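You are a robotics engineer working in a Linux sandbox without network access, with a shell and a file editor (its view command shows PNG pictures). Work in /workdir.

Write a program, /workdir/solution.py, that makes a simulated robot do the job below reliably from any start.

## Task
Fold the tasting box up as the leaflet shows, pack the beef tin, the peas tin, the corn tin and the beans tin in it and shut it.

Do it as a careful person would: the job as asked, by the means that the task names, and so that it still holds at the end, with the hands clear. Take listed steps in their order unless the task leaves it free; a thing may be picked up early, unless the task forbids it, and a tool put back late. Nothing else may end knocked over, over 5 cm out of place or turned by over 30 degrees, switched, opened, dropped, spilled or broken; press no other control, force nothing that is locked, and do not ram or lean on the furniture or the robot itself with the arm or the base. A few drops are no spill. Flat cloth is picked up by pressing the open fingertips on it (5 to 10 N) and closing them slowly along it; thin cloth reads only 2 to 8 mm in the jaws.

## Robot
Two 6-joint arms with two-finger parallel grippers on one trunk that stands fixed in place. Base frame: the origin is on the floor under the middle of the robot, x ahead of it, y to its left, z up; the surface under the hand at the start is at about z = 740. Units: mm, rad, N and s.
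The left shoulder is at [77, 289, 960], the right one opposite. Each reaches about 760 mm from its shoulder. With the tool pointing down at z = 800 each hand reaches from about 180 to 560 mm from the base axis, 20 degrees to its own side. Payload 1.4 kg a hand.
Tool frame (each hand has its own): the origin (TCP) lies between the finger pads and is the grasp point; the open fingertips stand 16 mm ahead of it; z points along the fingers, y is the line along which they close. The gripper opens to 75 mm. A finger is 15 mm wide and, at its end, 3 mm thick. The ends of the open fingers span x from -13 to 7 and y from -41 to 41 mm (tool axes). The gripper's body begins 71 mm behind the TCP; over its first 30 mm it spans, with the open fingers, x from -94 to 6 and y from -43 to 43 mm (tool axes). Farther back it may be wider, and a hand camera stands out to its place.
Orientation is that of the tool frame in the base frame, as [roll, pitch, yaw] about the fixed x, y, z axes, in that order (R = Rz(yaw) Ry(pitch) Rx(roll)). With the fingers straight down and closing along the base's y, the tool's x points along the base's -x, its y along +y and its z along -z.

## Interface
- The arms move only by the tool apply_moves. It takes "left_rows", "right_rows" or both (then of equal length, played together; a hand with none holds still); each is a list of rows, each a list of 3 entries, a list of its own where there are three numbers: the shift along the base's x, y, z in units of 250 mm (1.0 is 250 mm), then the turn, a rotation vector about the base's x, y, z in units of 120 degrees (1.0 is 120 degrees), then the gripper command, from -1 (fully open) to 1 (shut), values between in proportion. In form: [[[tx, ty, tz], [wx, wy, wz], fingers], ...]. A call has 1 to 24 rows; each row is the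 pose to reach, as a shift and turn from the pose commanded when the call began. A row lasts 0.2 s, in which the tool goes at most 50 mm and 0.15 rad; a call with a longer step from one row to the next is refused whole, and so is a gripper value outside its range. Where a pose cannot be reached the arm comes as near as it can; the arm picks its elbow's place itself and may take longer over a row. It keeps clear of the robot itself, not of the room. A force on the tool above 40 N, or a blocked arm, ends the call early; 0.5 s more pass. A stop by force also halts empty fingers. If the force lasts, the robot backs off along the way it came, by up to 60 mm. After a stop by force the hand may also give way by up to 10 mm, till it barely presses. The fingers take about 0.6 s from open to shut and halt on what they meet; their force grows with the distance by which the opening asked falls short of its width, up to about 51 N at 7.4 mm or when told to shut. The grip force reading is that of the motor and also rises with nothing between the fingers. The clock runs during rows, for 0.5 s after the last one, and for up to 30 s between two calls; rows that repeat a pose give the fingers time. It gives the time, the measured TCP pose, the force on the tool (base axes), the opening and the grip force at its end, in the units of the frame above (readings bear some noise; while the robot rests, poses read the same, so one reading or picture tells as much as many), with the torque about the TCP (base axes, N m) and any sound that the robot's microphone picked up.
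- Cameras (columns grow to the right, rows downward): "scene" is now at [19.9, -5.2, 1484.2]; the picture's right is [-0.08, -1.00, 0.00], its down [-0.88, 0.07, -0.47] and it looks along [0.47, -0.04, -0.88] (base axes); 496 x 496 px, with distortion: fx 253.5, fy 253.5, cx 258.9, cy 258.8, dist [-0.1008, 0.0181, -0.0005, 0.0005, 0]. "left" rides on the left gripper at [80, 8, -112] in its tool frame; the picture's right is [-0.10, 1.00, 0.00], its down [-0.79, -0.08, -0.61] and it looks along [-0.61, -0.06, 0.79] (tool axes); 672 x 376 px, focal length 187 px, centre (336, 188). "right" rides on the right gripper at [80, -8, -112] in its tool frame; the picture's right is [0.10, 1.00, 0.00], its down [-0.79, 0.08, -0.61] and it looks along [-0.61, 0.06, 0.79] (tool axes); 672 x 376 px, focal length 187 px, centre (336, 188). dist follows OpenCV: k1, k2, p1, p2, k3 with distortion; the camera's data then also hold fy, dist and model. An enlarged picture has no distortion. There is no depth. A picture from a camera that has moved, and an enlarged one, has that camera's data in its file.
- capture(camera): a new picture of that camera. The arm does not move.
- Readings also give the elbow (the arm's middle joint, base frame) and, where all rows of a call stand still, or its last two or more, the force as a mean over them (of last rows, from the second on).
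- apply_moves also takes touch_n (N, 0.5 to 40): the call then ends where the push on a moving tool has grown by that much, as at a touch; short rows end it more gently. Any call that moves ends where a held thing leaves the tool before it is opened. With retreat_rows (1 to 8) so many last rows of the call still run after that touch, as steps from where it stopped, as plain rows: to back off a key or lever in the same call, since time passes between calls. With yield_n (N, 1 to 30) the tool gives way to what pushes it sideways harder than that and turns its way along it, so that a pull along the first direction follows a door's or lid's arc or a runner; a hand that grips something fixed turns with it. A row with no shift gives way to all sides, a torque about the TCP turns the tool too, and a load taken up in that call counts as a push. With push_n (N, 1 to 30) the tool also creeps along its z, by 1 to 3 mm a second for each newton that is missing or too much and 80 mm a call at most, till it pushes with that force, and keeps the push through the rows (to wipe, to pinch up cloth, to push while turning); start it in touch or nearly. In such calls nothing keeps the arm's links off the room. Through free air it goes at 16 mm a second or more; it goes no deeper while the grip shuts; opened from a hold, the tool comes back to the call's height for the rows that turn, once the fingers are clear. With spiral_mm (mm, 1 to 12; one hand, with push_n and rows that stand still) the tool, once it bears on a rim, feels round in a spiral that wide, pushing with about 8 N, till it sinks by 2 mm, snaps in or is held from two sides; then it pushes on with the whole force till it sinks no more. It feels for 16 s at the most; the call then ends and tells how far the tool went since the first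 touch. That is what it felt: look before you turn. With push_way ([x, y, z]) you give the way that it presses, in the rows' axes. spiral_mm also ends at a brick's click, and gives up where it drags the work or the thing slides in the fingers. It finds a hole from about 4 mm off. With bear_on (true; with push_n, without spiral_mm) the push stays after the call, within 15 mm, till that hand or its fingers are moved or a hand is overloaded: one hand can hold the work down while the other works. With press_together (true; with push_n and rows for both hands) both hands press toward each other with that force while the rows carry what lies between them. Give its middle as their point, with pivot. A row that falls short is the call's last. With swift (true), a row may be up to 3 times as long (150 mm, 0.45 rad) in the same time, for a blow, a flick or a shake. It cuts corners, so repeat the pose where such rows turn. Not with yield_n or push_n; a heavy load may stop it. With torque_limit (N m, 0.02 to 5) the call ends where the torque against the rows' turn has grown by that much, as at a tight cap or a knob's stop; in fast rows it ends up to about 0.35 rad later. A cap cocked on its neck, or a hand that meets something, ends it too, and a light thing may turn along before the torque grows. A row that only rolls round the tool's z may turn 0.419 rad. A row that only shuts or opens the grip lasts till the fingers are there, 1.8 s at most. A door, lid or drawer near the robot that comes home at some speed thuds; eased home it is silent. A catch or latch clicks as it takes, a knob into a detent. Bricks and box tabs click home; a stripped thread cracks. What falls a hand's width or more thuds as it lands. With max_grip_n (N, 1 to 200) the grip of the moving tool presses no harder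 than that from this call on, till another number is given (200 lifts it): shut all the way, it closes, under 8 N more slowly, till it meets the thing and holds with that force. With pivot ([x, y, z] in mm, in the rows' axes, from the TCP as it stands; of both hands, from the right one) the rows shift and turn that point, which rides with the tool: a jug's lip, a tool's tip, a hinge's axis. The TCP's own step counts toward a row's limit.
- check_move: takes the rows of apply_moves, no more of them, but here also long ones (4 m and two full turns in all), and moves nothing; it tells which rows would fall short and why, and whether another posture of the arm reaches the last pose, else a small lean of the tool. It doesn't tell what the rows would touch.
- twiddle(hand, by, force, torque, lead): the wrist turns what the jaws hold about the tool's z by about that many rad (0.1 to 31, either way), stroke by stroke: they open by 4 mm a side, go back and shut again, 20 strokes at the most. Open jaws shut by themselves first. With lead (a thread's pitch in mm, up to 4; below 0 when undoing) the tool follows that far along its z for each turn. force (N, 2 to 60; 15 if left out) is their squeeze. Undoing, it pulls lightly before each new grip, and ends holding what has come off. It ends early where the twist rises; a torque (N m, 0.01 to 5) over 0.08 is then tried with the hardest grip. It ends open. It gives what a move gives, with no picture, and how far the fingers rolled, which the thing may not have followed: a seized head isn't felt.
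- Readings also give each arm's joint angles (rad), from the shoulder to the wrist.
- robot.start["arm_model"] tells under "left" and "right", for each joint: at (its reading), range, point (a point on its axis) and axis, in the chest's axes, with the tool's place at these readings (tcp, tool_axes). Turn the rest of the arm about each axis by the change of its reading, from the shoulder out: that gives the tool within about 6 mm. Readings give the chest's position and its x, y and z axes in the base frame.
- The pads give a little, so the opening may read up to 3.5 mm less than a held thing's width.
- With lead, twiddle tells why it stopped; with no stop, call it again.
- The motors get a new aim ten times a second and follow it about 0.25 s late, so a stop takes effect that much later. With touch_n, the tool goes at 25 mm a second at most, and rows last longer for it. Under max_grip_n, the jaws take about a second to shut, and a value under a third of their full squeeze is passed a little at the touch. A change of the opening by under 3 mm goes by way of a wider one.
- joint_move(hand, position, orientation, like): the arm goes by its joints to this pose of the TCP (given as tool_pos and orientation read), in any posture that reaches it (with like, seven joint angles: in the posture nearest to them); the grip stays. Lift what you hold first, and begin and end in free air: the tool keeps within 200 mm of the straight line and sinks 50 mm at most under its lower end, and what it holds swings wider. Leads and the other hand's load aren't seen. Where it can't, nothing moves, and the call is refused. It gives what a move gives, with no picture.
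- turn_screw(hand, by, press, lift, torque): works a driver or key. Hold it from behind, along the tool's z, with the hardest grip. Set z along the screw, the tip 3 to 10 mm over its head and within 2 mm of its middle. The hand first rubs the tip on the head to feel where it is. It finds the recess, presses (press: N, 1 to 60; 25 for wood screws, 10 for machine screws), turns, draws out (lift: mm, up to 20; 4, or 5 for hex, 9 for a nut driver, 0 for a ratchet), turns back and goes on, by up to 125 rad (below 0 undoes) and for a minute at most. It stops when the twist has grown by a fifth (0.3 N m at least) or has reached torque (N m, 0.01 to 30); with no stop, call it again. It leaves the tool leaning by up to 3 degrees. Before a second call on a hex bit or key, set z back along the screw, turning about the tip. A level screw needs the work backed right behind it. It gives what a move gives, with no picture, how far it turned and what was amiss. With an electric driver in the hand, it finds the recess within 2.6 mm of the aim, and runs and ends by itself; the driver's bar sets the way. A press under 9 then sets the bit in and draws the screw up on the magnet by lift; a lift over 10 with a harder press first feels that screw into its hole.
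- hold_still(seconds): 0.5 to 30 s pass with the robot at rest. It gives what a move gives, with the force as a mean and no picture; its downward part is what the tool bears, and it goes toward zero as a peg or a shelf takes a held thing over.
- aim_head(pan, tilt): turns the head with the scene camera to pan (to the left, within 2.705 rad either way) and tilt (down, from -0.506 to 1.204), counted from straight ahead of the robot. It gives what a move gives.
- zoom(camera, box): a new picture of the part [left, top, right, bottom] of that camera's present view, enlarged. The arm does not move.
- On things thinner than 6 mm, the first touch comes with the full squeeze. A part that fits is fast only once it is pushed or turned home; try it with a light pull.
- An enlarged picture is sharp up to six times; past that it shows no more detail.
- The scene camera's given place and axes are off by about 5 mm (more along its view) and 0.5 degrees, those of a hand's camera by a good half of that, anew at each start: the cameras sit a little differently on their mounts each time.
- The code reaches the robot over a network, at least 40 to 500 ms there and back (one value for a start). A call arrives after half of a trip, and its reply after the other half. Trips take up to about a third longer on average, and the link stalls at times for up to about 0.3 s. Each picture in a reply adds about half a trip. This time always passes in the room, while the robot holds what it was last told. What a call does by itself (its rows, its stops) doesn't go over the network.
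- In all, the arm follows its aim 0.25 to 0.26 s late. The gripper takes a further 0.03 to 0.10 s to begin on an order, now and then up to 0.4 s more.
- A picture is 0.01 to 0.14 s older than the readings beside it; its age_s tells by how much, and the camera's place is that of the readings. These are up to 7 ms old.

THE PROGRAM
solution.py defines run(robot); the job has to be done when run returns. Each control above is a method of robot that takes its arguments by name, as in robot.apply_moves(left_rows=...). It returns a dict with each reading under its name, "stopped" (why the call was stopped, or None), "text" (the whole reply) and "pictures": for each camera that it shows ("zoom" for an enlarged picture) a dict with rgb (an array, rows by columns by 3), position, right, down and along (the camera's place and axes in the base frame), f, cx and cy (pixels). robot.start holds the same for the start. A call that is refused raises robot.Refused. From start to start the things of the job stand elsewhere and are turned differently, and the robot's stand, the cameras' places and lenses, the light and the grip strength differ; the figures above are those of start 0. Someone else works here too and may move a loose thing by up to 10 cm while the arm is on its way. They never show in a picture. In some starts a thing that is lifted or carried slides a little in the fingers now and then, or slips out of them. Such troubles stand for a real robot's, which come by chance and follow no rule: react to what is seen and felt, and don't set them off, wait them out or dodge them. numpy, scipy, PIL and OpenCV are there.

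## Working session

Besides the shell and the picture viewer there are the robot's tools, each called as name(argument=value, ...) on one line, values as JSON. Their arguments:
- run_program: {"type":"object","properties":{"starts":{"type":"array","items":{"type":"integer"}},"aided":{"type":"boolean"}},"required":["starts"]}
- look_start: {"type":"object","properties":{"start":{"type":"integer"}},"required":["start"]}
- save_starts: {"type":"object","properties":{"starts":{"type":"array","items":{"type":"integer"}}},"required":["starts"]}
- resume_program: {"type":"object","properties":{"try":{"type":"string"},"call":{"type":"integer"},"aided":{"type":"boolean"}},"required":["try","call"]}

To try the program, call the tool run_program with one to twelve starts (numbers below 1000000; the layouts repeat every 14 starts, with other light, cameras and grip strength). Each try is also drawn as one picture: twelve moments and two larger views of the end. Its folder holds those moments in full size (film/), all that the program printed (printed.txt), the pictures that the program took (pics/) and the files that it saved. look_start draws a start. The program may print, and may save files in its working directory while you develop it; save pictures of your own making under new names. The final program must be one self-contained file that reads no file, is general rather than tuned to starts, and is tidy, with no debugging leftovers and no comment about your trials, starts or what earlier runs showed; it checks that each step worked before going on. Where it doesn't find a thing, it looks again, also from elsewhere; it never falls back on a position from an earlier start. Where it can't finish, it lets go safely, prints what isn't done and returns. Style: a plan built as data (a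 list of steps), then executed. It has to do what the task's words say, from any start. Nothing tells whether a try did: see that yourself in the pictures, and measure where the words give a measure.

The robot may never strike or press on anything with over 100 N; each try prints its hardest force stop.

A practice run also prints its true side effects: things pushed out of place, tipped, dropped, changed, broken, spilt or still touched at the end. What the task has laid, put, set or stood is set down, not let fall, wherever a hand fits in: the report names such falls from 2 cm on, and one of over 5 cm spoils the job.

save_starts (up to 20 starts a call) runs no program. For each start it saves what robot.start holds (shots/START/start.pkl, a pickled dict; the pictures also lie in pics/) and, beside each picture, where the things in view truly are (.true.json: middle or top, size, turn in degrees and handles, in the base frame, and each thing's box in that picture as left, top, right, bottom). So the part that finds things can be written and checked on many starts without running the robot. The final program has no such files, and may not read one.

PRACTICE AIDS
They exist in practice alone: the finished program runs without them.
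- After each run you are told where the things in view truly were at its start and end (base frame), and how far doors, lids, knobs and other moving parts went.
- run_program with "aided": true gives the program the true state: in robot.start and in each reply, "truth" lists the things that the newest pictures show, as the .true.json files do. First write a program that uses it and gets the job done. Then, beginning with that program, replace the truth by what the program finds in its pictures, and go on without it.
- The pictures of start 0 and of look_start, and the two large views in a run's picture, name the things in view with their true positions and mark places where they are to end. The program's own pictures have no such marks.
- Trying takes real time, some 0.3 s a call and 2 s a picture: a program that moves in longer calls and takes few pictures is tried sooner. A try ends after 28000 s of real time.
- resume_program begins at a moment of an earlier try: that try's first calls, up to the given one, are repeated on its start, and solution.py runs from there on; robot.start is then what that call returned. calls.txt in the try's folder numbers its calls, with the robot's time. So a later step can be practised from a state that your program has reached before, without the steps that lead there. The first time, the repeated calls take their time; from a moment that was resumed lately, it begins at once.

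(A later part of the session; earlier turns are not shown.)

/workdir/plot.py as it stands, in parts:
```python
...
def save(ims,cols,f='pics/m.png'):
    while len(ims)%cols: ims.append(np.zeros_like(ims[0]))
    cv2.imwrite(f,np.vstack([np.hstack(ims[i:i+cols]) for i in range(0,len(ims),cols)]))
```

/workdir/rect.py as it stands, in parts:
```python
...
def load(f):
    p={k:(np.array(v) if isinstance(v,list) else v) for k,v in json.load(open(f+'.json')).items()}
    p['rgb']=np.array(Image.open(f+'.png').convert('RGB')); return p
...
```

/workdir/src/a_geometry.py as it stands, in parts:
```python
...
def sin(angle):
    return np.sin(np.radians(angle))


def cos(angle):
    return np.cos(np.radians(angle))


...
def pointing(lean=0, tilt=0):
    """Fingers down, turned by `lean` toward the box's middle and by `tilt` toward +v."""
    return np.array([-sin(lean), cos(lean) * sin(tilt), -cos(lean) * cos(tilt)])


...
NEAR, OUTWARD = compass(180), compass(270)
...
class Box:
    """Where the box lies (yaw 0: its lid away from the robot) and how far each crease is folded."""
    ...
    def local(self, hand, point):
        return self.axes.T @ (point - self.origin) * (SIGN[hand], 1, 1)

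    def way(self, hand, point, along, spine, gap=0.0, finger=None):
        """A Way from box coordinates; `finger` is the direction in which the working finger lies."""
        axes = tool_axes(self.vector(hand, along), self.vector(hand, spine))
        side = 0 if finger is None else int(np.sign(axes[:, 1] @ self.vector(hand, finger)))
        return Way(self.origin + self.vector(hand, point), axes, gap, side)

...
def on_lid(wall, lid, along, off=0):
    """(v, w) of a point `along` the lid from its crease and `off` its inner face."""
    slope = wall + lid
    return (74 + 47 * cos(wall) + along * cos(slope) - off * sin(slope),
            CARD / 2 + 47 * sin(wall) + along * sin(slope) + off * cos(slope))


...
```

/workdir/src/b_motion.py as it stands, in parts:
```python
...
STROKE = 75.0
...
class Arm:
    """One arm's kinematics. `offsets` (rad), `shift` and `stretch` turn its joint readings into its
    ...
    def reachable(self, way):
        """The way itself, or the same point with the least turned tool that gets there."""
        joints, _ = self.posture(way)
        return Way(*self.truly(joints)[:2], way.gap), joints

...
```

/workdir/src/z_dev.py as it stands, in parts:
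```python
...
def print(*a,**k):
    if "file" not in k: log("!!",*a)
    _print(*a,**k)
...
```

run_program(starts=[99,103,110,101,105,106,107])

```text
start 99: the program ran to its end; ended at 1552 s after 807 calls; force stops 0; side effects: none; picture: runs/086_start99/film.png
truly, at the start (base frame, mm): tasting box middle [331.0, -46.0, 741.0], turned -88.0 degrees; beef tin middle [201.0, 180.0, 750.0], turned -178.0 degrees; tasting box inside top [333.0, -46.0, 743.0], turned -88.0 degrees; peas tin middle [455.0, 154.0, 750.0], turned 141.0 degrees; corn tin middle [505.0, -322.0, 750.0], turned -162.0 degrees; beans tin middle [352.0, -255.0, 750.0], turned 107.0 degrees; tasting box left side middle [327.0, 64.0, 741.0], turned to 0.0 degrees (shut 90.0, open 0.0); tasting box right side middle [335.0, -156.0, 741.0], turned to 0.0 degrees (shut 90.0, open 0.0); tasting box left front ear middle [227.0, 60.0, 741.0], turned to -0.0 degrees (shut 90.0, open 0.0); tasting box right front ear middle [235.0, -160.0, 741.0], turned to -0.0 degrees (shut 90.0, open 0.0); tasting box left back ear middle [424.0, 68.0, 741.0], turned to 0.0 degrees (shut 90.0, open 0.0); tasting box right back ear middle [432.0, -152.0, 741.0], turned to 0.0 degrees (shut 90.0, open 0.0); tasting box front wall middle [233.0, -50.0, 741.0], turned to -0.0 degrees (shut 90.0, open 0.0); tasting box back wall middle [429.0, -42.0, 741.0], turned to -0.0 degrees (shut 90.0, open 0.0); tasting box wall top middle [207.0, -51.0, 741.0], turned to -0.0 degrees (shut 90.0, open 0.0); tasting box inner wall middle [180.0, -52.0, 741.0], turned to 0.0 degrees (shut 90.0, open 0.0)
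truly, at the end (base frame, mm): tasting box middle [354.0, 19.0, 741.0], turned -92.0 degrees; beef tin middle [396.0, 53.0, 753.0], turned 88.0 degrees; tasting box inside top [355.0, 19.0, 743.0], turned -92.0 degrees; peas tin middle [331.0, 57.0, 753.0], turned 88.0 degrees; corn tin middle [393.0, -19.0, 753.0], turned -93.0 degrees; catch beaker middle [566.0, -540.0, 779.0], turned -90.0 degrees; cup bracket middle [509.0, -655.0, 744.0], turned -90.0 degrees; tasting box left side middle [357.0, 106.0, 765.0], turned to 89.7 degrees (shut 90.0, open 0.0); tasting box left lid wing middle [362.0, 99.0, 767.0], turned to 97.4 degrees (shut 90.0, open 0.0); tasting box left front ear middle [285.0, 79.0, 765.0], turned to 89.6 degrees (shut 90.0, open 0.0); tasting box right side middle [350.0, -67.0, 765.0], turned to 89.7 degrees (shut 90.0, open 0.0); tasting box right lid wing middle [355.0, -62.0, 767.0], turned to 92.2 degrees (shut 90.0, open 0.0); tasting box right front ear middle [280.0, -35.0, 765.0], turned to 89.6 degrees (shut 90.0, open 0.0); tasting box left back ear middle [427.0, 76.0, 765.0], turned to 89.5 degrees (shut 90.0, open 0.0); tasting box wall top middle [283.0, 22.0, 789.0], turned to 90.3 degrees (shut 90.0, open 0.0); tasting box front wall middle [279.0, 22.0, 765.0], turned to 89.4 degrees (shut 90.0, open 0.0)
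truly, parts that move: tasting box left side turns from 90 (shut) to 0 (open) degrees: 0 at the start, -0.1 to 149.3 on the way, 89.7 at the end; tasting box right side turns from 90 (shut) to 0 (open) degrees: 0 at the start, 0 to 152.8 on the way, 89.7 at the end; tasting box left front ear turns from 90 (shut) to 0 (open) degrees: -0 at the start, -37.7 to 133 on the way, 89.6 at the end; tasting box right front ear turns from 90 (shut) to 0 (open) degrees: -0 at the start, -50 to 136.2 on the way, 89.6 at the end; tasting box left back ear turns from 90 (shut) to 0 (open) degrees: 0 at the start, -37.6 to 172 on the way, 89.5 at the end; tasting box right back ear turns from 90 (shut) to 0 (open) degrees: 0 at the start, -50 to 172 on the way, 89.6 at the end; tasting box front wall turns from 90 (shut) to 0 (open) degrees: -0 at the start, -0.1 to 90.7 on the way, 89.4 at the end; tasting box back wall turns from 90 (shut) to 0 (open) degrees: -0 at the start, -1.7 to 90.5 on the way, 87.5 at the end
The box is folded, packed and shut.

start 103: the program ran to its end; ended at 1203 s after 753 calls; force stops 0; side effects: none; picture: runs/086_start103/film.png
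truly, at the start (base frame, mm): tasting box middle [408.0, -23.0, 741.0], turned -102.0 degrees; beef tin middle [224.0, 186.0, 750.0], turned -104.0 degrees; tasting box inside top [410.0, -23.0, 743.0], turned -102.0 degrees; peas tin middle [476.0, 233.0, 750.0], turned 138.0 degrees; corn tin middle [229.0, -258.0, 750.0], turned -36.0 degrees; beans tin middle [447.0, -228.0, 750.0], turned 74.0 degrees; tasting box right side middle [385.0, -131.0, 741.0], turned to 0.0 degrees (shut 90.0, open 0.0); tasting box right front ear middle [287.0, -110.0, 741.0], turned to -0.0 degrees (shut 90.0, open 0.0); tasting box left front ear middle [333.0, 106.0, 741.0], turned to -0.0 degrees (shut 90.0, open 0.0); tasting box right back ear middle [480.0, -151.0, 741.0], turned to 0.0 degrees (shut 90.0, open 0.0); tasting box left side middle [431.0, 85.0, 741.0], turned to 0.0 degrees (shut 90.0, open 0.0); tasting box wall top middle [286.0, 3.0, 741.0], turned to -0.0 degrees (shut 90.0, open 0.0); tasting box inner wall middle [260.0, 9.0, 741.0], turned to 0.0 degrees (shut 90.0, open 0.0); tasting box front wall middle [312.0, -2.0, 741.0], turned to -0.0 degrees (shut 90.0, open 0.0); tasting box back wall middle [504.0, -43.0, 741.0], turned to -0.0 degrees (shut 90.0, open 0.0); tasting box right lid wing middle [576.0, -161.0, 741.0], turned to 0.0 degrees (shut 90.0, open 0.0)
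truly, at the end (base frame, mm): tasting box middle [343.0, -1.0, 741.0], turned -84.0 degrees; beef tin middle [382.0, 39.0, 753.0], turned -84.0 degrees; peas tin middle [314.0, 31.0, 753.0], turned 95.0 degrees; catch beaker middle [566.0, -540.0, 779.0], turned -90.0 degrees; cup bracket middle [509.0, -655.0, 744.0], turned -90.0 degrees; tasting box left side middle [333.0, 85.0, 765.0], turned to 89.3 degrees (shut 90.0, open 0.0); tasting box left lid wing middle [338.0, 79.0, 770.0], turned to 95.2 degrees (shut 90.0, open 0.0); tasting box right side middle [353.0, -87.0, 765.0], turned to 89.3 degrees (shut 90.0, open 0.0); tasting box right lid wing middle [356.0, -82.0, 770.0], turned to 91.4 degrees (shut 90.0, open 0.0); tasting box right front ear middle [279.0, -66.0, 765.0], turned to 89.6 degrees (shut 90.0, open 0.0); tasting box left front ear middle [266.0, 48.0, 765.0], turned to 89.6 degrees (shut 90.0, open 0.0); tasting box left back ear middle [407.0, 67.0, 765.0], turned to 89.5 degrees (shut 90.0, open 0.0)
truly, parts that move: tasting box right side turns from 90 (shut) to 0 (open) degrees: 0 at the start, 0 to 147.1 on the way, 89.3 at the end; tasting box right front ear turns from 90 (shut) to 0 (open) degrees: -0 at the start, -28.5 to 133.3 on the way, 89.6 at the end; tasting box left front ear turns from 90 (shut) to 0 (open) degrees: -0 at the start, -33.4 to 132.3 on the way, 89.6 at the end; tasting box right back ear turns from 90 (shut) to 0 (open) degrees: 0 at the start, -28.4 to 172 on the way, 89.5 at the end; tasting box left side turns from 90 (shut) to 0 (open) degrees: 0 at the start, 0 to 148.4 on the way, 89.3 at the end; tasting box wall top turns from 90 (shut) to 0 (open) degrees: -0 at the start, -0.1 to 93.1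 on the way, 86.7 at the end; tasting box inner wall turns from 90 (shut) to 0 (open) degrees: 0 at the start, 0 to 111.3 on the way, 92.4 at the end; tasting box front wall turns from 90 (shut) to 0 (open) degrees: -0 at the start, -0 to 90.7 on the way, 89.4 at the end
The box is folded, packed and shut.

start 110: the program ran to its end; ended at 1436 s after 794 calls; force stops 0; side effects: none; picture: runs/086_start110/film.png
truly, at the start (base frame, mm): tasting box middle [359.0, -40.0, 741.0], turned -122.0 degrees; beef tin middle [302.0, 225.0, 750.0], turned 123.0 degrees; tasting box inside top [361.0, -41.0, 743.0], turned -122.0 degrees; peas tin middle [208.0, 166.0, 750.0], turned -20.0 degrees; corn tin middle [252.0, -241.0, 750.0], turned -32.0 degrees; beans tin middle [357.0, -262.0, 750.0], turned 116.0 degrees; tasting box left front ear middle [332.0, 106.0, 741.0], turned to -0.0 degrees (shut 90.0, open 0.0); tasting box front wall middle [276.0, 11.0, 741.0], turned to -0.0 degrees (shut 90.0, open 0.0); tasting box left side middle [417.0, 53.0, 741.0], turned to 0.0 degrees (shut 90.0, open 0.0); tasting box wall top middle [253.0, 25.0, 741.0], turned to -0.0 degrees (shut 90.0, open 0.0); tasting box inner wall middle [231.0, 39.0, 741.0], turned to 0.0 degrees (shut 90.0, open 0.0); tasting box right side middle [302.0, -134.0, 741.0], turned to 0.0 degrees (shut 90.0, open 0.0); tasting box right back ear middle [384.0, -185.0, 741.0], turned to 0.0 degrees (shut 90.0, open 0.0); tasting box right front ear middle [217.0, -82.0, 741.0], turned to -0.0 degrees (shut 90.0, open 0.0); tasting box left back ear middle [500.0, 2.0, 741.0], turned to 0.0 degrees (shut 90.0, open 0.0); tasting box back wall middle [443.0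, -92.0, 741.0], turned to -0.0 degrees (shut 90.0, open 0.0)
truly, at the end (base frame, mm): tasting box middle [340.0, -9.0, 741.0], turned -91.0 degrees; beef tin middle [381.0, 23.0, 753.0], turned 89.0 degrees; tasting box inside top [341.0, -10.0, 743.0], turned -91.0 degrees; peas tin middle [316.0, 25.0, 753.0], turned -92.0 degrees; catch beaker middle [566.0, -540.0, 779.0], turned -90.0 degrees; cup bracket middle [509.0, -655.0, 744.0], turned -90.0 degrees; tasting box right side middle [339.0, -96.0, 765.0], turned to 89.6 degrees (shut 90.0, open 0.0); tasting box left side middle [341.0, 77.0, 765.0], turned to 89.6 degrees (shut 90.0, open 0.0); tasting box right lid wing middle [344.0, -91.0, 768.0], turned to 91.4 degrees (shut 90.0, open 0.0); tasting box left lid wing middle [345.0, 71.0, 768.0], turned to 95.9 degrees (shut 90.0, open 0.0); tasting box left front ear middle [269.0, 49.0, 765.0], turned to 89.6 degrees (shut 90.0, open 0.0); tasting box right front ear middle [268.0, -66.0, 765.0], turned to 89.6 degrees (shut 90.0, open 0.0); tasting box right back ear middle [410.0, -70.0, 765.0], turned to 89.5 degrees (shut 90.0, open 0.0); tasting box left back ear middle [411.0, 50.0, 765.0], turned to 89.5 degrees (shut 90.0, open 0.0)
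truly, parts that move: tasting box left front ear turns from 90 (shut) to 0 (open) degrees: -0 at the start, -28.2 to 130.6 on the way, 89.6 at the end; tasting box front wall turns from 90 (shut) to 0 (open) degrees: -0 at the start, -0.1 to 90.7 on the way, 89.4 at the end; tasting box left side turns from 90 (shut) to 0 (open) degrees: 0 at the start, 0 to 147.3 on the way, 89.6 at the end; tasting box wall top turns from 90 (shut) to 0 (open) degrees: -0 at the start, -0 to 98.5 on the way, 90.4 at the end; tasting box inner wall turns from 90 (shut) to 0 (open) degrees: 0 at the start, 0 to 101.1 on the way, 88.7 at the end; tasting box right side turns from 90 (shut) to 0 (open) degrees: 0 at the start, 0 to 151.7 on the way, 89.6 at the end; tasting box right back ear turns from 90 (shut) to 0 (open) degrees: 0 at the start, -45.9 to 172 on the way, 89.5 at the end; tasting box right front ear turns from 90 (shut) to 0 (open) degrees: -0 at the start, -45.9 to 135.5 on the way, 89.6 at the end
The box is folded, packed and shut.

start 101: the program ran to its end; ended at 1111 s after 624 calls; force stops 0; side effects: none; picture: runs/086_start101/film.png
truly, at the start (base frame, mm): tasting box middle [362.0, 69.0, 741.0], turned -96.0 degrees; beef tin middle [397.0, 423.0, 750.0], turned -14.0 degrees; tasting box inside top [364.0, 69.0, 743.0], turned -96.0 degrees; peas tin middle [481.0, 334.0, 750.0], turned -24.0 degrees; corn tin middle [393.0, -199.0, 750.0], turned 69.0 degrees; beans tin middle [522.0, -176.0, 750.0], turned -7.0 degrees; tasting box right front ear middle [252.0, -30.0, 741.0], turned to -0.0 degrees (shut 90.0, open 0.0); tasting box right side middle [351.0, -41.0, 741.0], turned to 0.0 degrees (shut 90.0,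 open 0.0); tasting box front wall middle [265.0, 79.0, 741.0], turned to -0.0 degrees (shut 90.0, open 0.0); tasting box wall top middle [238.0, 81.0, 741.0], turned to -0.0 degrees (shut 90.0, open 0.0); tasting box inner wall middle [212.0, 84.0, 741.0], turned to -0.0 degrees (shut 90.0, open 0.0); tasting box right back ear middle [448.0, -50.0, 741.0], turned to 0.0 degrees (shut 90.0, open 0.0); tasting box left front ear middle [274.0, 188.0, 741.0], turned to -0.0 degrees (shut 90.0, open 0.0); tasting box left side middle [374.0, 178.0, 741.0], turned to 0.0 degrees (shut 90.0, open 0.0); tasting box back wall middle [460.0, 59.0, 741.0], turned to -0.0 degrees (shut 90.0, open 0.0); tasting box left back ear middle [470.0, 168.0, 741.0], turned to 0.0 degrees (shut 90.0, open 0.0)
truly, at the end (base frame, mm): tasting box middle [357.0, -8.0, 741.0], turned -89.0 degrees; beef tin middle [397.0, 423.0, 750.0], turned -14.0 degrees; tasting box inside top [359.0, -8.0, 743.0], turned -89.0 degrees; peas tin middle [481.0, 334.0, 750.0], turned -24.0 degrees; corn tin middle [388.0, -237.0, 750.0], turned 62.0 degrees; beans tin middle [505.0, -236.0, 750.0], turned -3.0 degrees; cup bracket middle [559.0, -555.0, 744.0], turned -90.0 degrees; catch beaker middle [616.0, -440.0, 779.0], turned -90.0 degrees; tasting box right side middle [359.0, -95.0, 765.0], turned to 89.0 degrees (shut 90.0, open 0.0); tasting box left side middle [355.0, 79.0, 765.0], turned to 89.0 degrees (shut 90.0, open 0.0); tasting box left front ear middle [285.0, 48.0, 766.0], turned to 89.6 degrees (shut 90.0, open 0.0); tasting box right back ear middle [429.0, -67.0, 765.0], turned to 90.5 degrees (shut 90.0, open 0.0); tasting box left back ear middle [426.0, 54.0, 765.0],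 turned to 90.3 degrees (shut 90.0, open 0.0)
truly, parts that move: tasting box right front ear turns from 90 (shut) to 0 (open) degrees: -0 at the start, -23.8 to 134.6 on the way, 89.6 at the end; tasting box right side turns from 90 (shut) to 0 (open) degrees: 0 at the start, 0 to 145.7 on the way, 89 at the end; tasting box front wall turns from 90 (shut) to 0 (open) degrees: -0 at the start, -0 to 90.7 on the way, 89.4 at the end; tasting box wall top turns from 90 (shut) to 0 (open) degrees: -0 at the start, -0 to 89.7 on the way, 86.2 at the end; tasting box inner wall turns from 90 (shut) to 0 (open) degrees: -0 at the start, -0 to 107.4 on the way, 92.9 at the end; tasting box right back ear turns from 90 (shut) to 0 (open) degrees: 0 at the start, -23.8 to 172 on the way, 90.5 at the end; tasting box left front ear turns from 90 (shut) to 0 (open) degrees: -0 at the start, -43.5 to 135.1 on the way, 89.6 at the end; tasting box left side turns from 90 (shut) to 0 (open) degrees: 0 at the start, -0.1 to 150.8 on the way, 89 at the end
fold the tuck flap: the finger has missed the lid's end
fold the tuck flap: the finger has missed the lid's end
fold the tuck flap: the finger has missed the lid's end
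fold the tuck flap: the finger has missed the lid's end
Not done: fold the tuck flap; pack the beef tin; pack the peas tin; pack the corn tin; pack the beans tin; shut the lid; press the lid home

start 105: the program ran to its end; ended at 1266 s after 749 calls; force stops 0; side effects: none; picture: runs/086_start105/film.png
truly, at the start (base frame, mm): tasting box middle [300.0, 17.0, 741.0], turned -74.0 degrees; beef tin middle [255.0, 240.0, 750.0], turned -165.0 degrees; tasting box inside top [302.0, 17.0, 743.0], turned -74.0 degrees; peas tin middle [360.0, 355.0, 750.0], turned 27.0 degrees; corn tin middle [300.0, -200.0, 750.0], turned -30.0 degrees; beans tin middle [518.0, -156.0, 750.0], turned 48.0 degrees; tasting box left back ear middle [364.0, 149.0, 741.0], turned to 0.0 degrees (shut 90.0, open 0.0); tasting box left side middle [270.0, 123.0, 741.0], turned to 0.0 degrees (shut 90.0, open 0.0); tasting box left lid wing middle [459.0, 166.0, 741.0], turned to 0.0 degrees (shut 90.0, open 0.0); tasting box back wall middle [394.0, 44.0, 741.0], turned to -0.0 degrees (shut 90.0, open 0.0); tasting box lid middle [483.0, 69.0, 741.0], turned to 0.0 degrees (shut 90.0, open 0.0); tasting box right front ear middle [234.0, -116.0, 741.0], turned to -0.0 degrees (shut 90.0, open 0.0); tasting box front wall middle [206.0, -10.0, 741.0], turned to -0.0 degrees (shut 90.0, open 0.0); tasting box right side middle [330.0, -89.0, 741.0], turned to 0.0 degrees (shut 90.0, open 0.0); tasting box wall top middle [180.0, -17.0, 741.0], turned to -0.0 degrees (shut 90.0, open 0.0); tasting box left front ear middle [174.0, 96.0, 741.0], turned to -0.0 degrees (shut 90.0, open 0.0)
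truly, at the end (base frame, mm): tasting box middle [360.0, 2.0, 741.0], turned -92.0 degrees; beef tin middle [398.0, 37.0, 753.0], turned 88.0 degrees; tasting box inside top [362.0, 2.0, 743.0], turned -92.0 degrees; peas tin middle [336.0, 43.0, 753.0], turned -91.0 degrees; beans tin middle [334.0, -36.0, 753.0], turned 89.0 degrees; cup bracket middle [509.0, -605.0, 744.0], turned -90.0 degrees; catch beaker middle [566.0, -490.0, 779.0], turned -90.0 degrees; tasting box right side middle [358.0, -84.0, 765.0], turned to 89.5 degrees (shut 90.0, open 0.0); tasting box right lid wing middle [362.0, -79.0, 768.0], turned to 91.3 degrees (shut 90.0, open 0.0); tasting box left side middle [363.0, 89.0, 765.0], turned to 89.5 degrees (shut 90.0, open 0.0); tasting box left lid wing middle [368.0, 82.0, 768.0], turned to 95.6 degrees (shut 90.0, open 0.0); tasting box right front ear middle [288.0, -53.0, 765.0], turned to 89.6 degrees (shut 90.0, open 0.0); tasting box left front ear middle [291.0, 62.0, 765.0], turned to 89.6 degrees (shut 90.0, open 0.0); tasting box right back ear middle [429.0, -60.0, 765.0], turned to 89.6 degrees (shut 90.0, open 0.0); stand leg middle [681.0, -470.0, 813.0], turned 90.0 degrees; tasting box left back ear middle [433.0, 60.0, 765.0], turned to 89.6 degrees (shut 90.0, open 0.0)
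truly, parts that move: tasting box left back ear turns from 90 (shut) to 0 (open) degrees: 0 at the start, -32 to 172 on the way, 89.6 at the end; tasting box left side turns from 90 (shut) to 0 (open) degrees: 0 at the start, -0.1 to 148 on the way, 89.5 at the end; tasting box left lid wing turns from 90 (shut) to 0 (open) degrees: 0 at the start, 0 to 172 on the way, 95.6 at the end; tasting box back wall turns from 90 (shut) to 0 (open) degrees: -0 at the start, -1.7 to 90.5 on the way, 87.5 at the end; tasting box lid turns from 90 (shut) to 0 (open) degrees: 0 at the start, -4.3 to 94.3 on the way, 94.3 at the end; tasting box right front ear turns from 90 (shut) to 0 (open) degrees: -0 at the start, -34 to 133.7 on the way, 89.6 at the end; tasting box front wall turns from 90 (shut) to 0 (open) degrees: -0 at the start, -0 to 90.7 on the way, 89.4 at the end; tasting box right side turns from 90 (shut) to 0 (open) degrees: 0 at the start, 0 to 148.5 on the way, 89.5 at the end
The box is folded, packed and shut.

start 106: the program ran to its end; ended at 670 s after 375 calls; force stops 0; side effects: none; picture: runs/086_start106/film.png
truly, at the start (base frame, mm): tasting box middle [424.0, 60.0, 741.0], turned -120.0 degrees; beef tin middle [556.0, 295.0, 750.0], turned -176.0 degrees; tasting box inside top [425.0, 59.0, 743.0], turned -120.0 degrees; peas tin middle [413.0, 386.0, 750.0], turned -164.0 degrees; corn tin middle [317.0, -182.0, 750.0], turned 77.0 degrees; beans tin middle [485.0, -217.0, 750.0], turned 159.0 degrees; tasting box left front ear middle [392.0, 205.0, 741.0], turned to -0.0 degrees (shut 90.0, open 0.0); tasting box inner wall middle [293.0, 135.0, 741.0], turned to 0.0 degrees (shut 90.0, open 0.0); tasting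 box wall top middle [316.0, 121.0, 741.0], turned to -0.0 degrees (shut 90.0, open 0.0); tasting box front wall middle [339.0, 108.0, 741.0], turned to -0.0 degrees (shut 90.0, open 0.0); tasting box left side middle [479.0, 155.0, 741.0], turned to 0.0 degrees (shut 90.0, open 0.0); tasting box right front ear middle [283.0, 14.0, 741.0], turned to -0.0 degrees (shut 90.0, open 0.0); tasting box right side middle [369.0, -36.0, 741.0], turned to 0.0 degrees (shut 90.0, open 0.0); tasting box left back ear middle [563.0, 107.0, 741.0], turned to 0.0 degrees (shut 90.0, open 0.0); tasting box right back ear middle [454.0, -84.0, 741.0], turned to 0.0 degrees (shut 90.0, open 0.0); tasting box back wall middle [509.0, 11.0, 741.0], turned to -0.0 degrees (shut 90.0, open 0.0)
truly, at the end (base frame, mm): tasting box middle [404.0, -5.0, 741.0], turned -92.0 degrees; beef tin middle [487.0, 298.0, 750.0], turned -175.0 degrees; tasting box inside top [406.0, -5.0, 743.0], turned -92.0 degrees; peas tin middle [413.0, 386.0, 750.0], turned -164.0 degrees; corn tin middle [331.0, -242.0, 750.0], turned 62.0 degrees; beans tin middle [485.0, -241.0, 750.0], turned 156.0 degrees; tasting box left front ear middle [323.0, 59.0, 767.0], turned to 67.2 degrees (shut 90.0, open 0.0); tasting box right side middle [401.0, -95.0, 765.0], turned to 82.7 degrees (shut 90.0, open 0.0); tasting box left side middle [406.0, 83.0, 765.0], turned to 85.1 degrees (shut 90.0, open 0.0); tasting box right front ear middle [321.0, -65.0, 768.0], turned to 69.3 degrees (shut 90.0, open 0.0); cup bracket middle [609.0, -605.0, 744.0], turned -90.0 degrees; catch beaker middle [666.0, -490.0, 779.0], turned -90.0 degrees
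truly, parts that move: tasting box left front ear turns from 90 (shut) to 0 (open) degrees: -0 at the start, -35.9 to 132.1 on the way, 67.2 at the end; tasting box inner wall turns from 90 (shut) to 0 (open) degrees: 0 at the start, 0 to 0 on the way, -0 at the end; tasting box wall top turns from 90 (shut) to 0 (open) degrees: -0 at the start, -0 to -0 on the way, -0 at the end; tasting box front wall turns from 90 (shut) to 0 (open) degrees: -0 at the start, -0 to 3.1 on the way, 0 at the end; tasting box left side turns from 90 (shut) to 0 (open) degrees: 0 at the start, 0 to 149 on the way, 85.1 at the end; tasting box right front ear turns from 90 (shut) to 0 (open) degrees: -0 at the start, -30.5 to 135.4 on the way, 69.3 at the end; tasting box right side turns from 90 (shut) to 0 (open) degrees: 0 at the start, 0 to 147.7 on the way, 82.7 at the end; tasting box left back ear turns from 90 (shut) to 0 (open) degrees: 0 at the start, -35.9 to 23.1 on the way, 23.1 at the end
Not done: fold in the left back ear; fold in the right back ear; raise the front wall; roll the inner wall down into its slots; fold the lid's right wing; fold the lid's left wing; raise the back wall; fold the tuck flap; pack the beef tin; pack the peas tin; pack the corn tin; pack the beans tin; shut the lid; press the lid home

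start 107: the program ran to its end; ended at 568 s after 342 calls; force stops 0; side effects: none; picture: runs/086_start107/film.png
truly, at the start (base frame, mm): tasting box middle [453.0, 103.0, 741.0], turned -79.0 degrees; beef tin middle [384.0, 313.0, 750.0], turned 84.0 degrees; tasting box inside top [455.0, 104.0, 743.0], turned -79.0 degrees; peas tin middle [579.0, 364.0, 750.0], turned 95.0 degrees; corn tin middle [381.0, -211.0, 750.0], turned 140.0 degrees; beans tin middle [677.0, -216.0, 750.0], turned -61.0 degrees; tasting box right front ear middle [375.0, -23.0, 741.0], turned to -0.0 degrees (shut 90.0, open 0.0); tasting box inner wall middle [305.0, 76.0, 741.0], turned to -0.0 degrees (shut 90.0, open 0.0); tasting box wall top middle [331.0, 80.0, 741.0], turned to -0.0 degrees (shut 90.0, open 0.0); tasting box front wall middle [357.0, 85.0, 741.0], turned to -0.0 degrees (shut 90.0, open 0.0); tasting box right side middle [473.0, -5.0, 741.0], turned to 0.0 degrees (shut 90.0, open 0.0); tasting box left front ear middle [335.0, 193.0, 741.0], turned to -0.0 degrees (shut 90.0, open 0.0); tasting box left side middle [433.0, 212.0, 741.0], turned to 0.0 degrees (shut 90.0, open 0.0); tasting box right back ear middle [569.0, 13.0, 741.0], turned to 0.0 degrees (shut 90.0, open 0.0); tasting box back wall middle [549.0, 121.0, 741.0], turned to -0.0 degrees (shut 90.0, open 0.0); tasting box left back ear middle [528.0, 229.0, 741.0], turned to 0.0 degrees (shut 90.0, open 0.0)
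truly, at the end (base frame, mm): tasting box middle [447.0, 25.0, 741.0], turned -86.0 degrees; beef tin middle [384.0, 313.0, 750.0], turned 84.0 degrees; tasting box inside top [449.0, 25.0, 743.0], turned -86.0 degrees; peas tin middle [494.0, 353.0, 750.0], turned 95.0 degrees; corn tin middle [379.0, -235.0, 750.0], turned 136.0 degrees; beans tin middle [497.0, -251.0, 750.0], turned -63.0 degrees; tasting box left front ear middle [360.0, 83.0, 769.0], turned to 66.5 degrees (shut 90.0, open 0.0); tasting box left side middle [441.0, 115.0, 765.0], turned to 80.4 degrees (shut 90.0, open 0.0); tasting box right front ear middle [370.0, -47.0, 771.0], turned to 65.7 degrees (shut 90.0, open 0.0)
truly, parts that move: tasting box right front ear turns from 90 (shut) to 0 (open) degrees: -0 at the start, -27.3 to 130.2 on the way, 65.7 at the end; tasting box inner wall turns from 90 (shut) to 0 (open) degrees: -0 at the start, -0 to -0 on the way, 0 at the end; tasting box wall top turns from 90 (shut) to 0 (open) degrees: -0 at the start, -0.1 to -0 on the way, 0 at the end; tasting box front wall turns from 90 (shut) to 0 (open) degrees: -0 at the start, -0 to 3.1 on the way, 0 at the end; tasting box right side turns from 90 (shut) to 0 (open) degrees: 0 at the start, -0.1 to 146.2 on the way, 75.3 at the end; tasting box left front ear turns from 90 (shut) to 0 (open) degrees: -0 at the start, -28.8 to 131.6 on the way, 66.5 at the end; tasting box left side turns from 90 (shut) to 0 (open) degrees: 0 at the start, 0 to 147.3 on the way, 80.4 at the end; tasting box right back ear turns from 90 (shut) to 0 (open) degrees: 0 at the start, -27.3 to 0.4 on the way, -9.3 at the end
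Not done: fold in the left back ear; fold in the right back ear; raise the front wall; roll the inner wall down into its slots; fold the lid's right wing; fold the lid's left wing; raise the back wall; fold the tuck flap; pack the beef tin; pack the peas tin; pack the corn tin; pack the beans tin; shut the lid; press the lid home
```

```bash
cd /workdir; ls runs/086_start106; tail -22 runs/086_start106/calls.txt | cut -c1-200; for s in 101 106 107; do ls runs/086_start$s/pics | grep png | tail -9 | tr '\n' ' '; echo; done; python3 - <<'E'
from PIL import Image; import numpy as np,glob
rows=[]
for s in (106,107):
    f=sorted(glob.glob(f'/workdir/runs/086_start{s}/pics/*_zoom.png'))
    rows.append(np.hstack([np.array(Image.open(x).convert('RGB').resize((480,480))) for x in (f[-8],f[-7],f[-1])]))
Image.fromarray(np.vstack(rows)).save('/workdir/pics/m.png')
E
```

```text
calls.txt
film
film.png
pics
printed.txt
solution.py
354 631.5 s apply_moves
355 635.1 s apply_moves
356 636.1 s joint_move
357 637.0 s joint_move
358 637.2 s zoom
359 642.5 s apply_moves
360 644.1 s apply_moves
361 645.6 s apply_moves
362 645.8 s zoom
363 649.7 s apply_moves
364 651.3 s apply_moves
365 654.9 s apply_moves
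366 656.6 s apply_moves
367 658.4 s apply_moves
368 659.5 s apply_moves
369 660.9 s apply_moves
370 662.6 s apply_moves
371 664.1 s apply_moves
372 667.7 s apply_moves
373 668.6 s joint_move
374 669.6 s joint_move
375 669.8 s zoom
611_zoom.png 616_zoom.png 629_zoom.png 633_zoom.png 647_zoom.png 651_zoom.png 664_zoom.png 668_zoom.png 682_zoom.png 
353_zoom.png 357_zoom.png 371_zoom.png 375_zoom.png 389_zoom.png 393_zoom.png 407_zoom.png 411_zoom.png 425_zoom.png 
314_zoom.png 319_zoom.png 332_zoom.png 337_zoom.png 351_zoom.png 355_zoom.png 369_zoom.png 373_zoom.png 387_zoom.png 
```

View /workdir/pics/m.png

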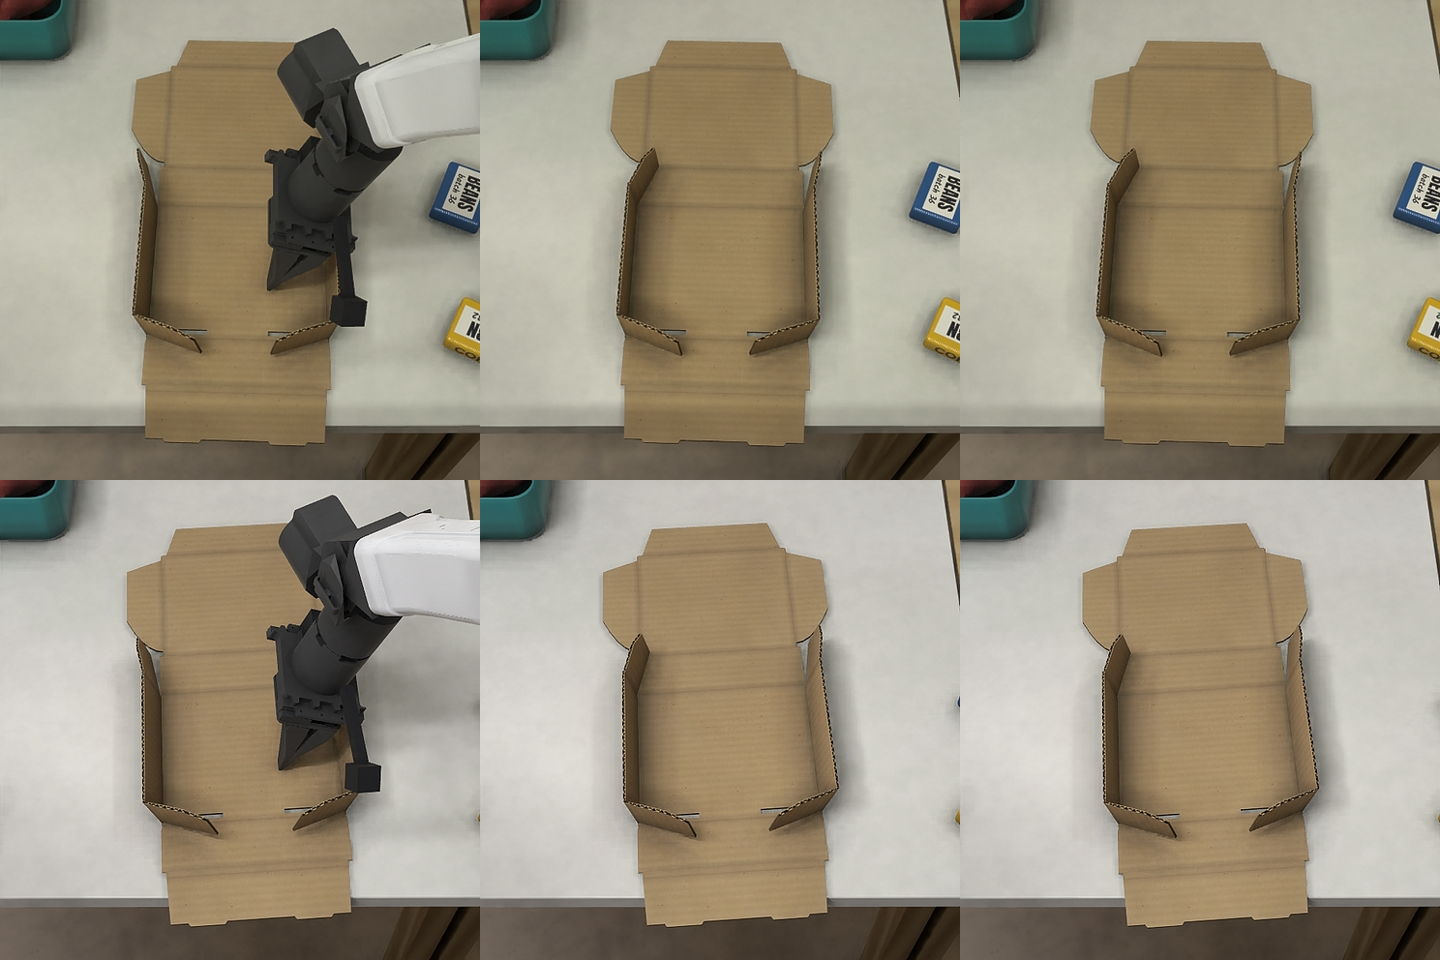

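```bash
cd /workdir && python3 - <<'E'
from off import *
from PIL import Image
f=sorted(glob.glob('/workdir/runs/086_start101/pics/*_zoom.png'))
ims=[np.array(Image.open(x).convert('RGB').resize((400,400))) for x in (f[-11],f[-9],f[-8],f[-1])]
Image.fromarray(np.hstack(ims)).save('/workdir/pics/m.png')
st=pickle.load(open('shots/3/start.pkl','rb')); arm=Arm(st['arm_model']['right'],np.array(st['chest position']))
for x in (322,332,342,352):
  for slope in (24,30,36):
    box=Box(x,0,0); hand='right'
    def hook(wall, push, lean, tilt, gap):
        v, w = on_lid(wall, 0, 175)
        return box.way(hand, (28, v + 26 * sin(tilt) - push, w - 26), pointing(lean, tilt), OUTWARD, gap, finger=(0, 1, 0))
    start = box.way(hand, (25, *on_lid(slope, 0, 175 - 56 / cos(slope))), pointing(40, 7), OUTWARD, STROKE, finger=(0, -1, 0))
    o=[]
    for w in (start,hook(slope,10,38,9,75),hook(42,14,30,16,75),hook(55,9,22,18,70)):
        r,q=arm.reachable(w); z=box.axes.T@r.axes[:,2]; y=box.axes.T@r.axes[:,1]; y=y*np.sign(y[1])
        o.append('l%.0f t%.0f far%s'%(np.degrees(np.arcsin(-z[0])),np.degrees(np.arctan2(z[1],-z[2])),np.round(box.local(hand,r.point)+y*w.gap/2)))
    print(x,slope,'end',np.round(on_lid(slope,0,175)),' | '.join(o))
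E
for f in runs/08[13]_start*/log.txt; do awk '/=== raise the back/{p=1} /=== pack/{p=0} p' $f | grep -m3 "SEE" | awk '{printf "%s %s ", $3, ($0~/BW=/? gensub(/.*(BW=[^ ]*).*/,"\\1",1):"")}'; awk '/=== fold the tuck/{p=1} /=== pack/{p=0} p' $f | grep "fold_tuck" | sed -n 2,3p | grep -o "e\[.*\] o" | tr '\n' ' '; echo $f | cut -c6-16; done
```

```text
322 24 end [277.  92.] l40 t7 far[ 25. 295.  76.] | l38 t9 far[ 28. 271.  66.] | l30 t16 far[ 28. 232. 124.] | l22 t18 far[ 28. 200. 157.]
322 30 end [266. 112.] l40 t7 far[ 25. 285.  89.] | l38 t9 far[ 28. 260.  86.] | l30 t16 far[ 28. 232. 124.] | l22 t18 far[ 28. 200. 157.]
322 36 end [254. 132.] l40 t7 far[ 25. 272. 100.] | l38 t9 far[ 28. 248. 106.] | l30 t16 far[ 28. 232. 124.] | l22 t18 far[ 28. 200. 157.]
332 24 end [277.  92.] l40 t7 far[ 25. 295.  76.] | l38 t9 far[ 28. 271.  66.] | l30 t16 far[ 28. 232. 124.] | l22 t18 far[ 28. 200. 157.]
332 30 end [266. 112.] l40 t7 far[ 25. 285.  89.] | l38 t9 far[ 28. 260.  86.] | l30 t16 far[ 28. 232. 124.] | l22 t18 far[ 28. 200. 157.]
332 36 end [254. 132.] l40 t7 far[ 25. 272. 100.] | l38 t9 far[ 28. 248. 106.] | l30 t16 far[ 28. 232. 124.] | l22 t18 far[ 28. 200. 157.]
342 24 end [277.  92.] l40 t8 far[ 26. 295.  77.] | l38 t9 far[ 28. 271.  66.] | l30 t16 far[ 28. 232. 124.] | l22 t18 far[ 28. 200. 157.]
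342 30 end [266. 112.] l40 t7 far[ 25. 285.  89.] | l38 t9 far[ 28. 260.  86.] | l30 t16 far[ 28. 232. 124.] | l22 t18 far[ 28. 200. 157.]
342 36 end [254. 132.] l40 t7 far[ 25. 272. 100.] | l38 t9 far[ 28. 248. 106.] | l30 t16 far[ 28. 232. 124.] | l22 t18 far[ 28. 200. 157.]
352 24 end [277.  92.] l41 t11 far[ 27. 295.  79.] | l38 t9 far[ 28. 271.  66.] | l30 t16 far[ 28. 232. 124.] | l22 t18 far[ 28. 200. 157.]
352 30 end [266. 112.] l40 t9 far[ 26. 284.  91.] | l38 t9 far[ 28. 260.  86.] | l30 t16 far[ 28. 232. 124.] | l22 t18 far[ 28. 200. 157.]
352 36 end [254. 132.] l40 t7 far[ 25. 272. 100.] | l38 t9 far[ 28. 248. 106.] | l30 t16 far[ 28. 232. 124.] | l22 t18 far[ 28. 200. 157.]
[336.5,0.8,-1.2]  [344.0,-5.2,0.0] BW=30/32 [344.0,-4.5,-0.3]  e[-1,-3,4] F[1,-2,1] o e[0,5,-1] F[-2,5,1] o 081_start56
081_start57
[337.0,3.0,-1.4]  [343.0,-0.5,-0.3] BW=30/31 [342.8,-0.5,-0.3]  e[1,-4,-3] F[-1,6,-1] o e[-4,11,1] F[-3,5,3] o 081_start58
[336.5,-2.5,-1.0]  [345.2,-8.2,0.8] BW=30/32 [345.5,-7.5,0.6]  e[0,-2,1] F[2,-7,0] o e[1,3,-2] F[1,-1,-2] o 081_start59
[335.5,-0.2,-1.1]  [344.0,-4.8,0.9] BW=28/29 [344.0,-4.5,0.9]  e[0,-2,3] F[0,1,0] o e[0,5,-2] F[0,1,-1] o 081_start61
[338.5,7.2,-2.2]  [349.0,1.2,-0.3] BW=29/30 [349.5,1.5,-0.3]  e[-1,-3,0] F[3,-7,1] o e[-1,7,1] F[-3,5,0] o 081_start63
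[334.2,-0.5,-0.7]  [342.5,-5.8,0.8] BW=29/32 [342.5,-4.2,0.6]  e[0,-3,2] F[2,-7,0] o e[-3,9,0] F[1,1,1] o 081_start64
[354.5,3.8,-0.9]  [363.0,0.2,0.9] BW=29/30 [362.8,0.5,0.9]  e[1,-2,1] F[1,2,1] o e[-3,10,1] F[0,2,1] o 081_start65
[335.5,3.0,-0.7]  [345.2,-3.0,0.6] BW=28/30 [345.2,-2.8,0.6]  e[-1,-2,2] F[2,-6,0] o e[-3,8,1] F[-2,5,3] o 081_start66
[338.0,5.0,-1.1]  [345.8,-0.2,0.1] BW=30/31 [346.0,0.2,-0.1]  e[-1,-2,2] F[3,-8,0] o e[-4,11,1] F[-1,2,2] o 081_start67
[337.0,1.5,-0.5]  [347.0,-3.0,1.3] BW=32/33 [347.0,-2.8,1.3]  e[1,-3,3] F[1,-8,0] o e[-2,11,3] F[0,2,2] o 081_start68
[336.8,1.2,-0.7]  [346.2,-4.5,1.3] BW=29/31 [346.5,-3.8,1.1]  e[0,-2,2] F[1,-7,0] o e[-3,8,0] F[0,0,-1] o 081_start69
[337.0,0.8,-0.5]  [344.2,-3.5,0.5] BW=30/31 [344.2,-3.2,0.4]  e[0,-1,4] F[0,0,3] o e[0,5,-2] F[0,0,-2] o 083_start70
[322.5,4.2,6.2]  [332.5,1.0,9.0] BW=29/31 [330.0,-0.2,1.2]  e[0,-2,1] F[3,-7,0] o e[-2,11,3] F[1,0,1] o 083_start71
[336.8,1.8,-0.8]  [346.0,-2.2,1.5] BW=30/31 [346.0,-2.0,1.4]  e[0,-1,2] F[2,-3,1] o e[-3,12,2] F[0,1,2] o 083_start72
[338.8,0.8,-0.2]  [348.8,-2.5,2.3] BW=30/32 [348.8,-2.0,2.2]  e[-1,-1,4] F[2,-7,0] o e[-4,13,1] F[0,0,2] o 083_start74
083_start75
[337.5,3.0,-0.8]  [349.2,-2.0,1.6] BW=27/29 [349.2,-2.0,1.6]  e[0,-2,4] F[0,0,1] o e[-1,6,-1] F[-2,5,0] o 083_start76
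[332.8,1.2,-1.1]  [340.8,-4.8,-0.2] BW=29/30 [340.8,-4.5,-0.3]  e[-1,-3,3] F[2,-7,1] o e[-4,10,1] F[-3,3,2] o 083_start80
[324.2,3.8,6.2]  [331.0,0.8,7.4] BW=28/30 [331.0,1.2,7.4]  e[-1,-3,3] F[2,-7,1] o e[-4,11,2] F[-2,3,2] o 083_start82
```

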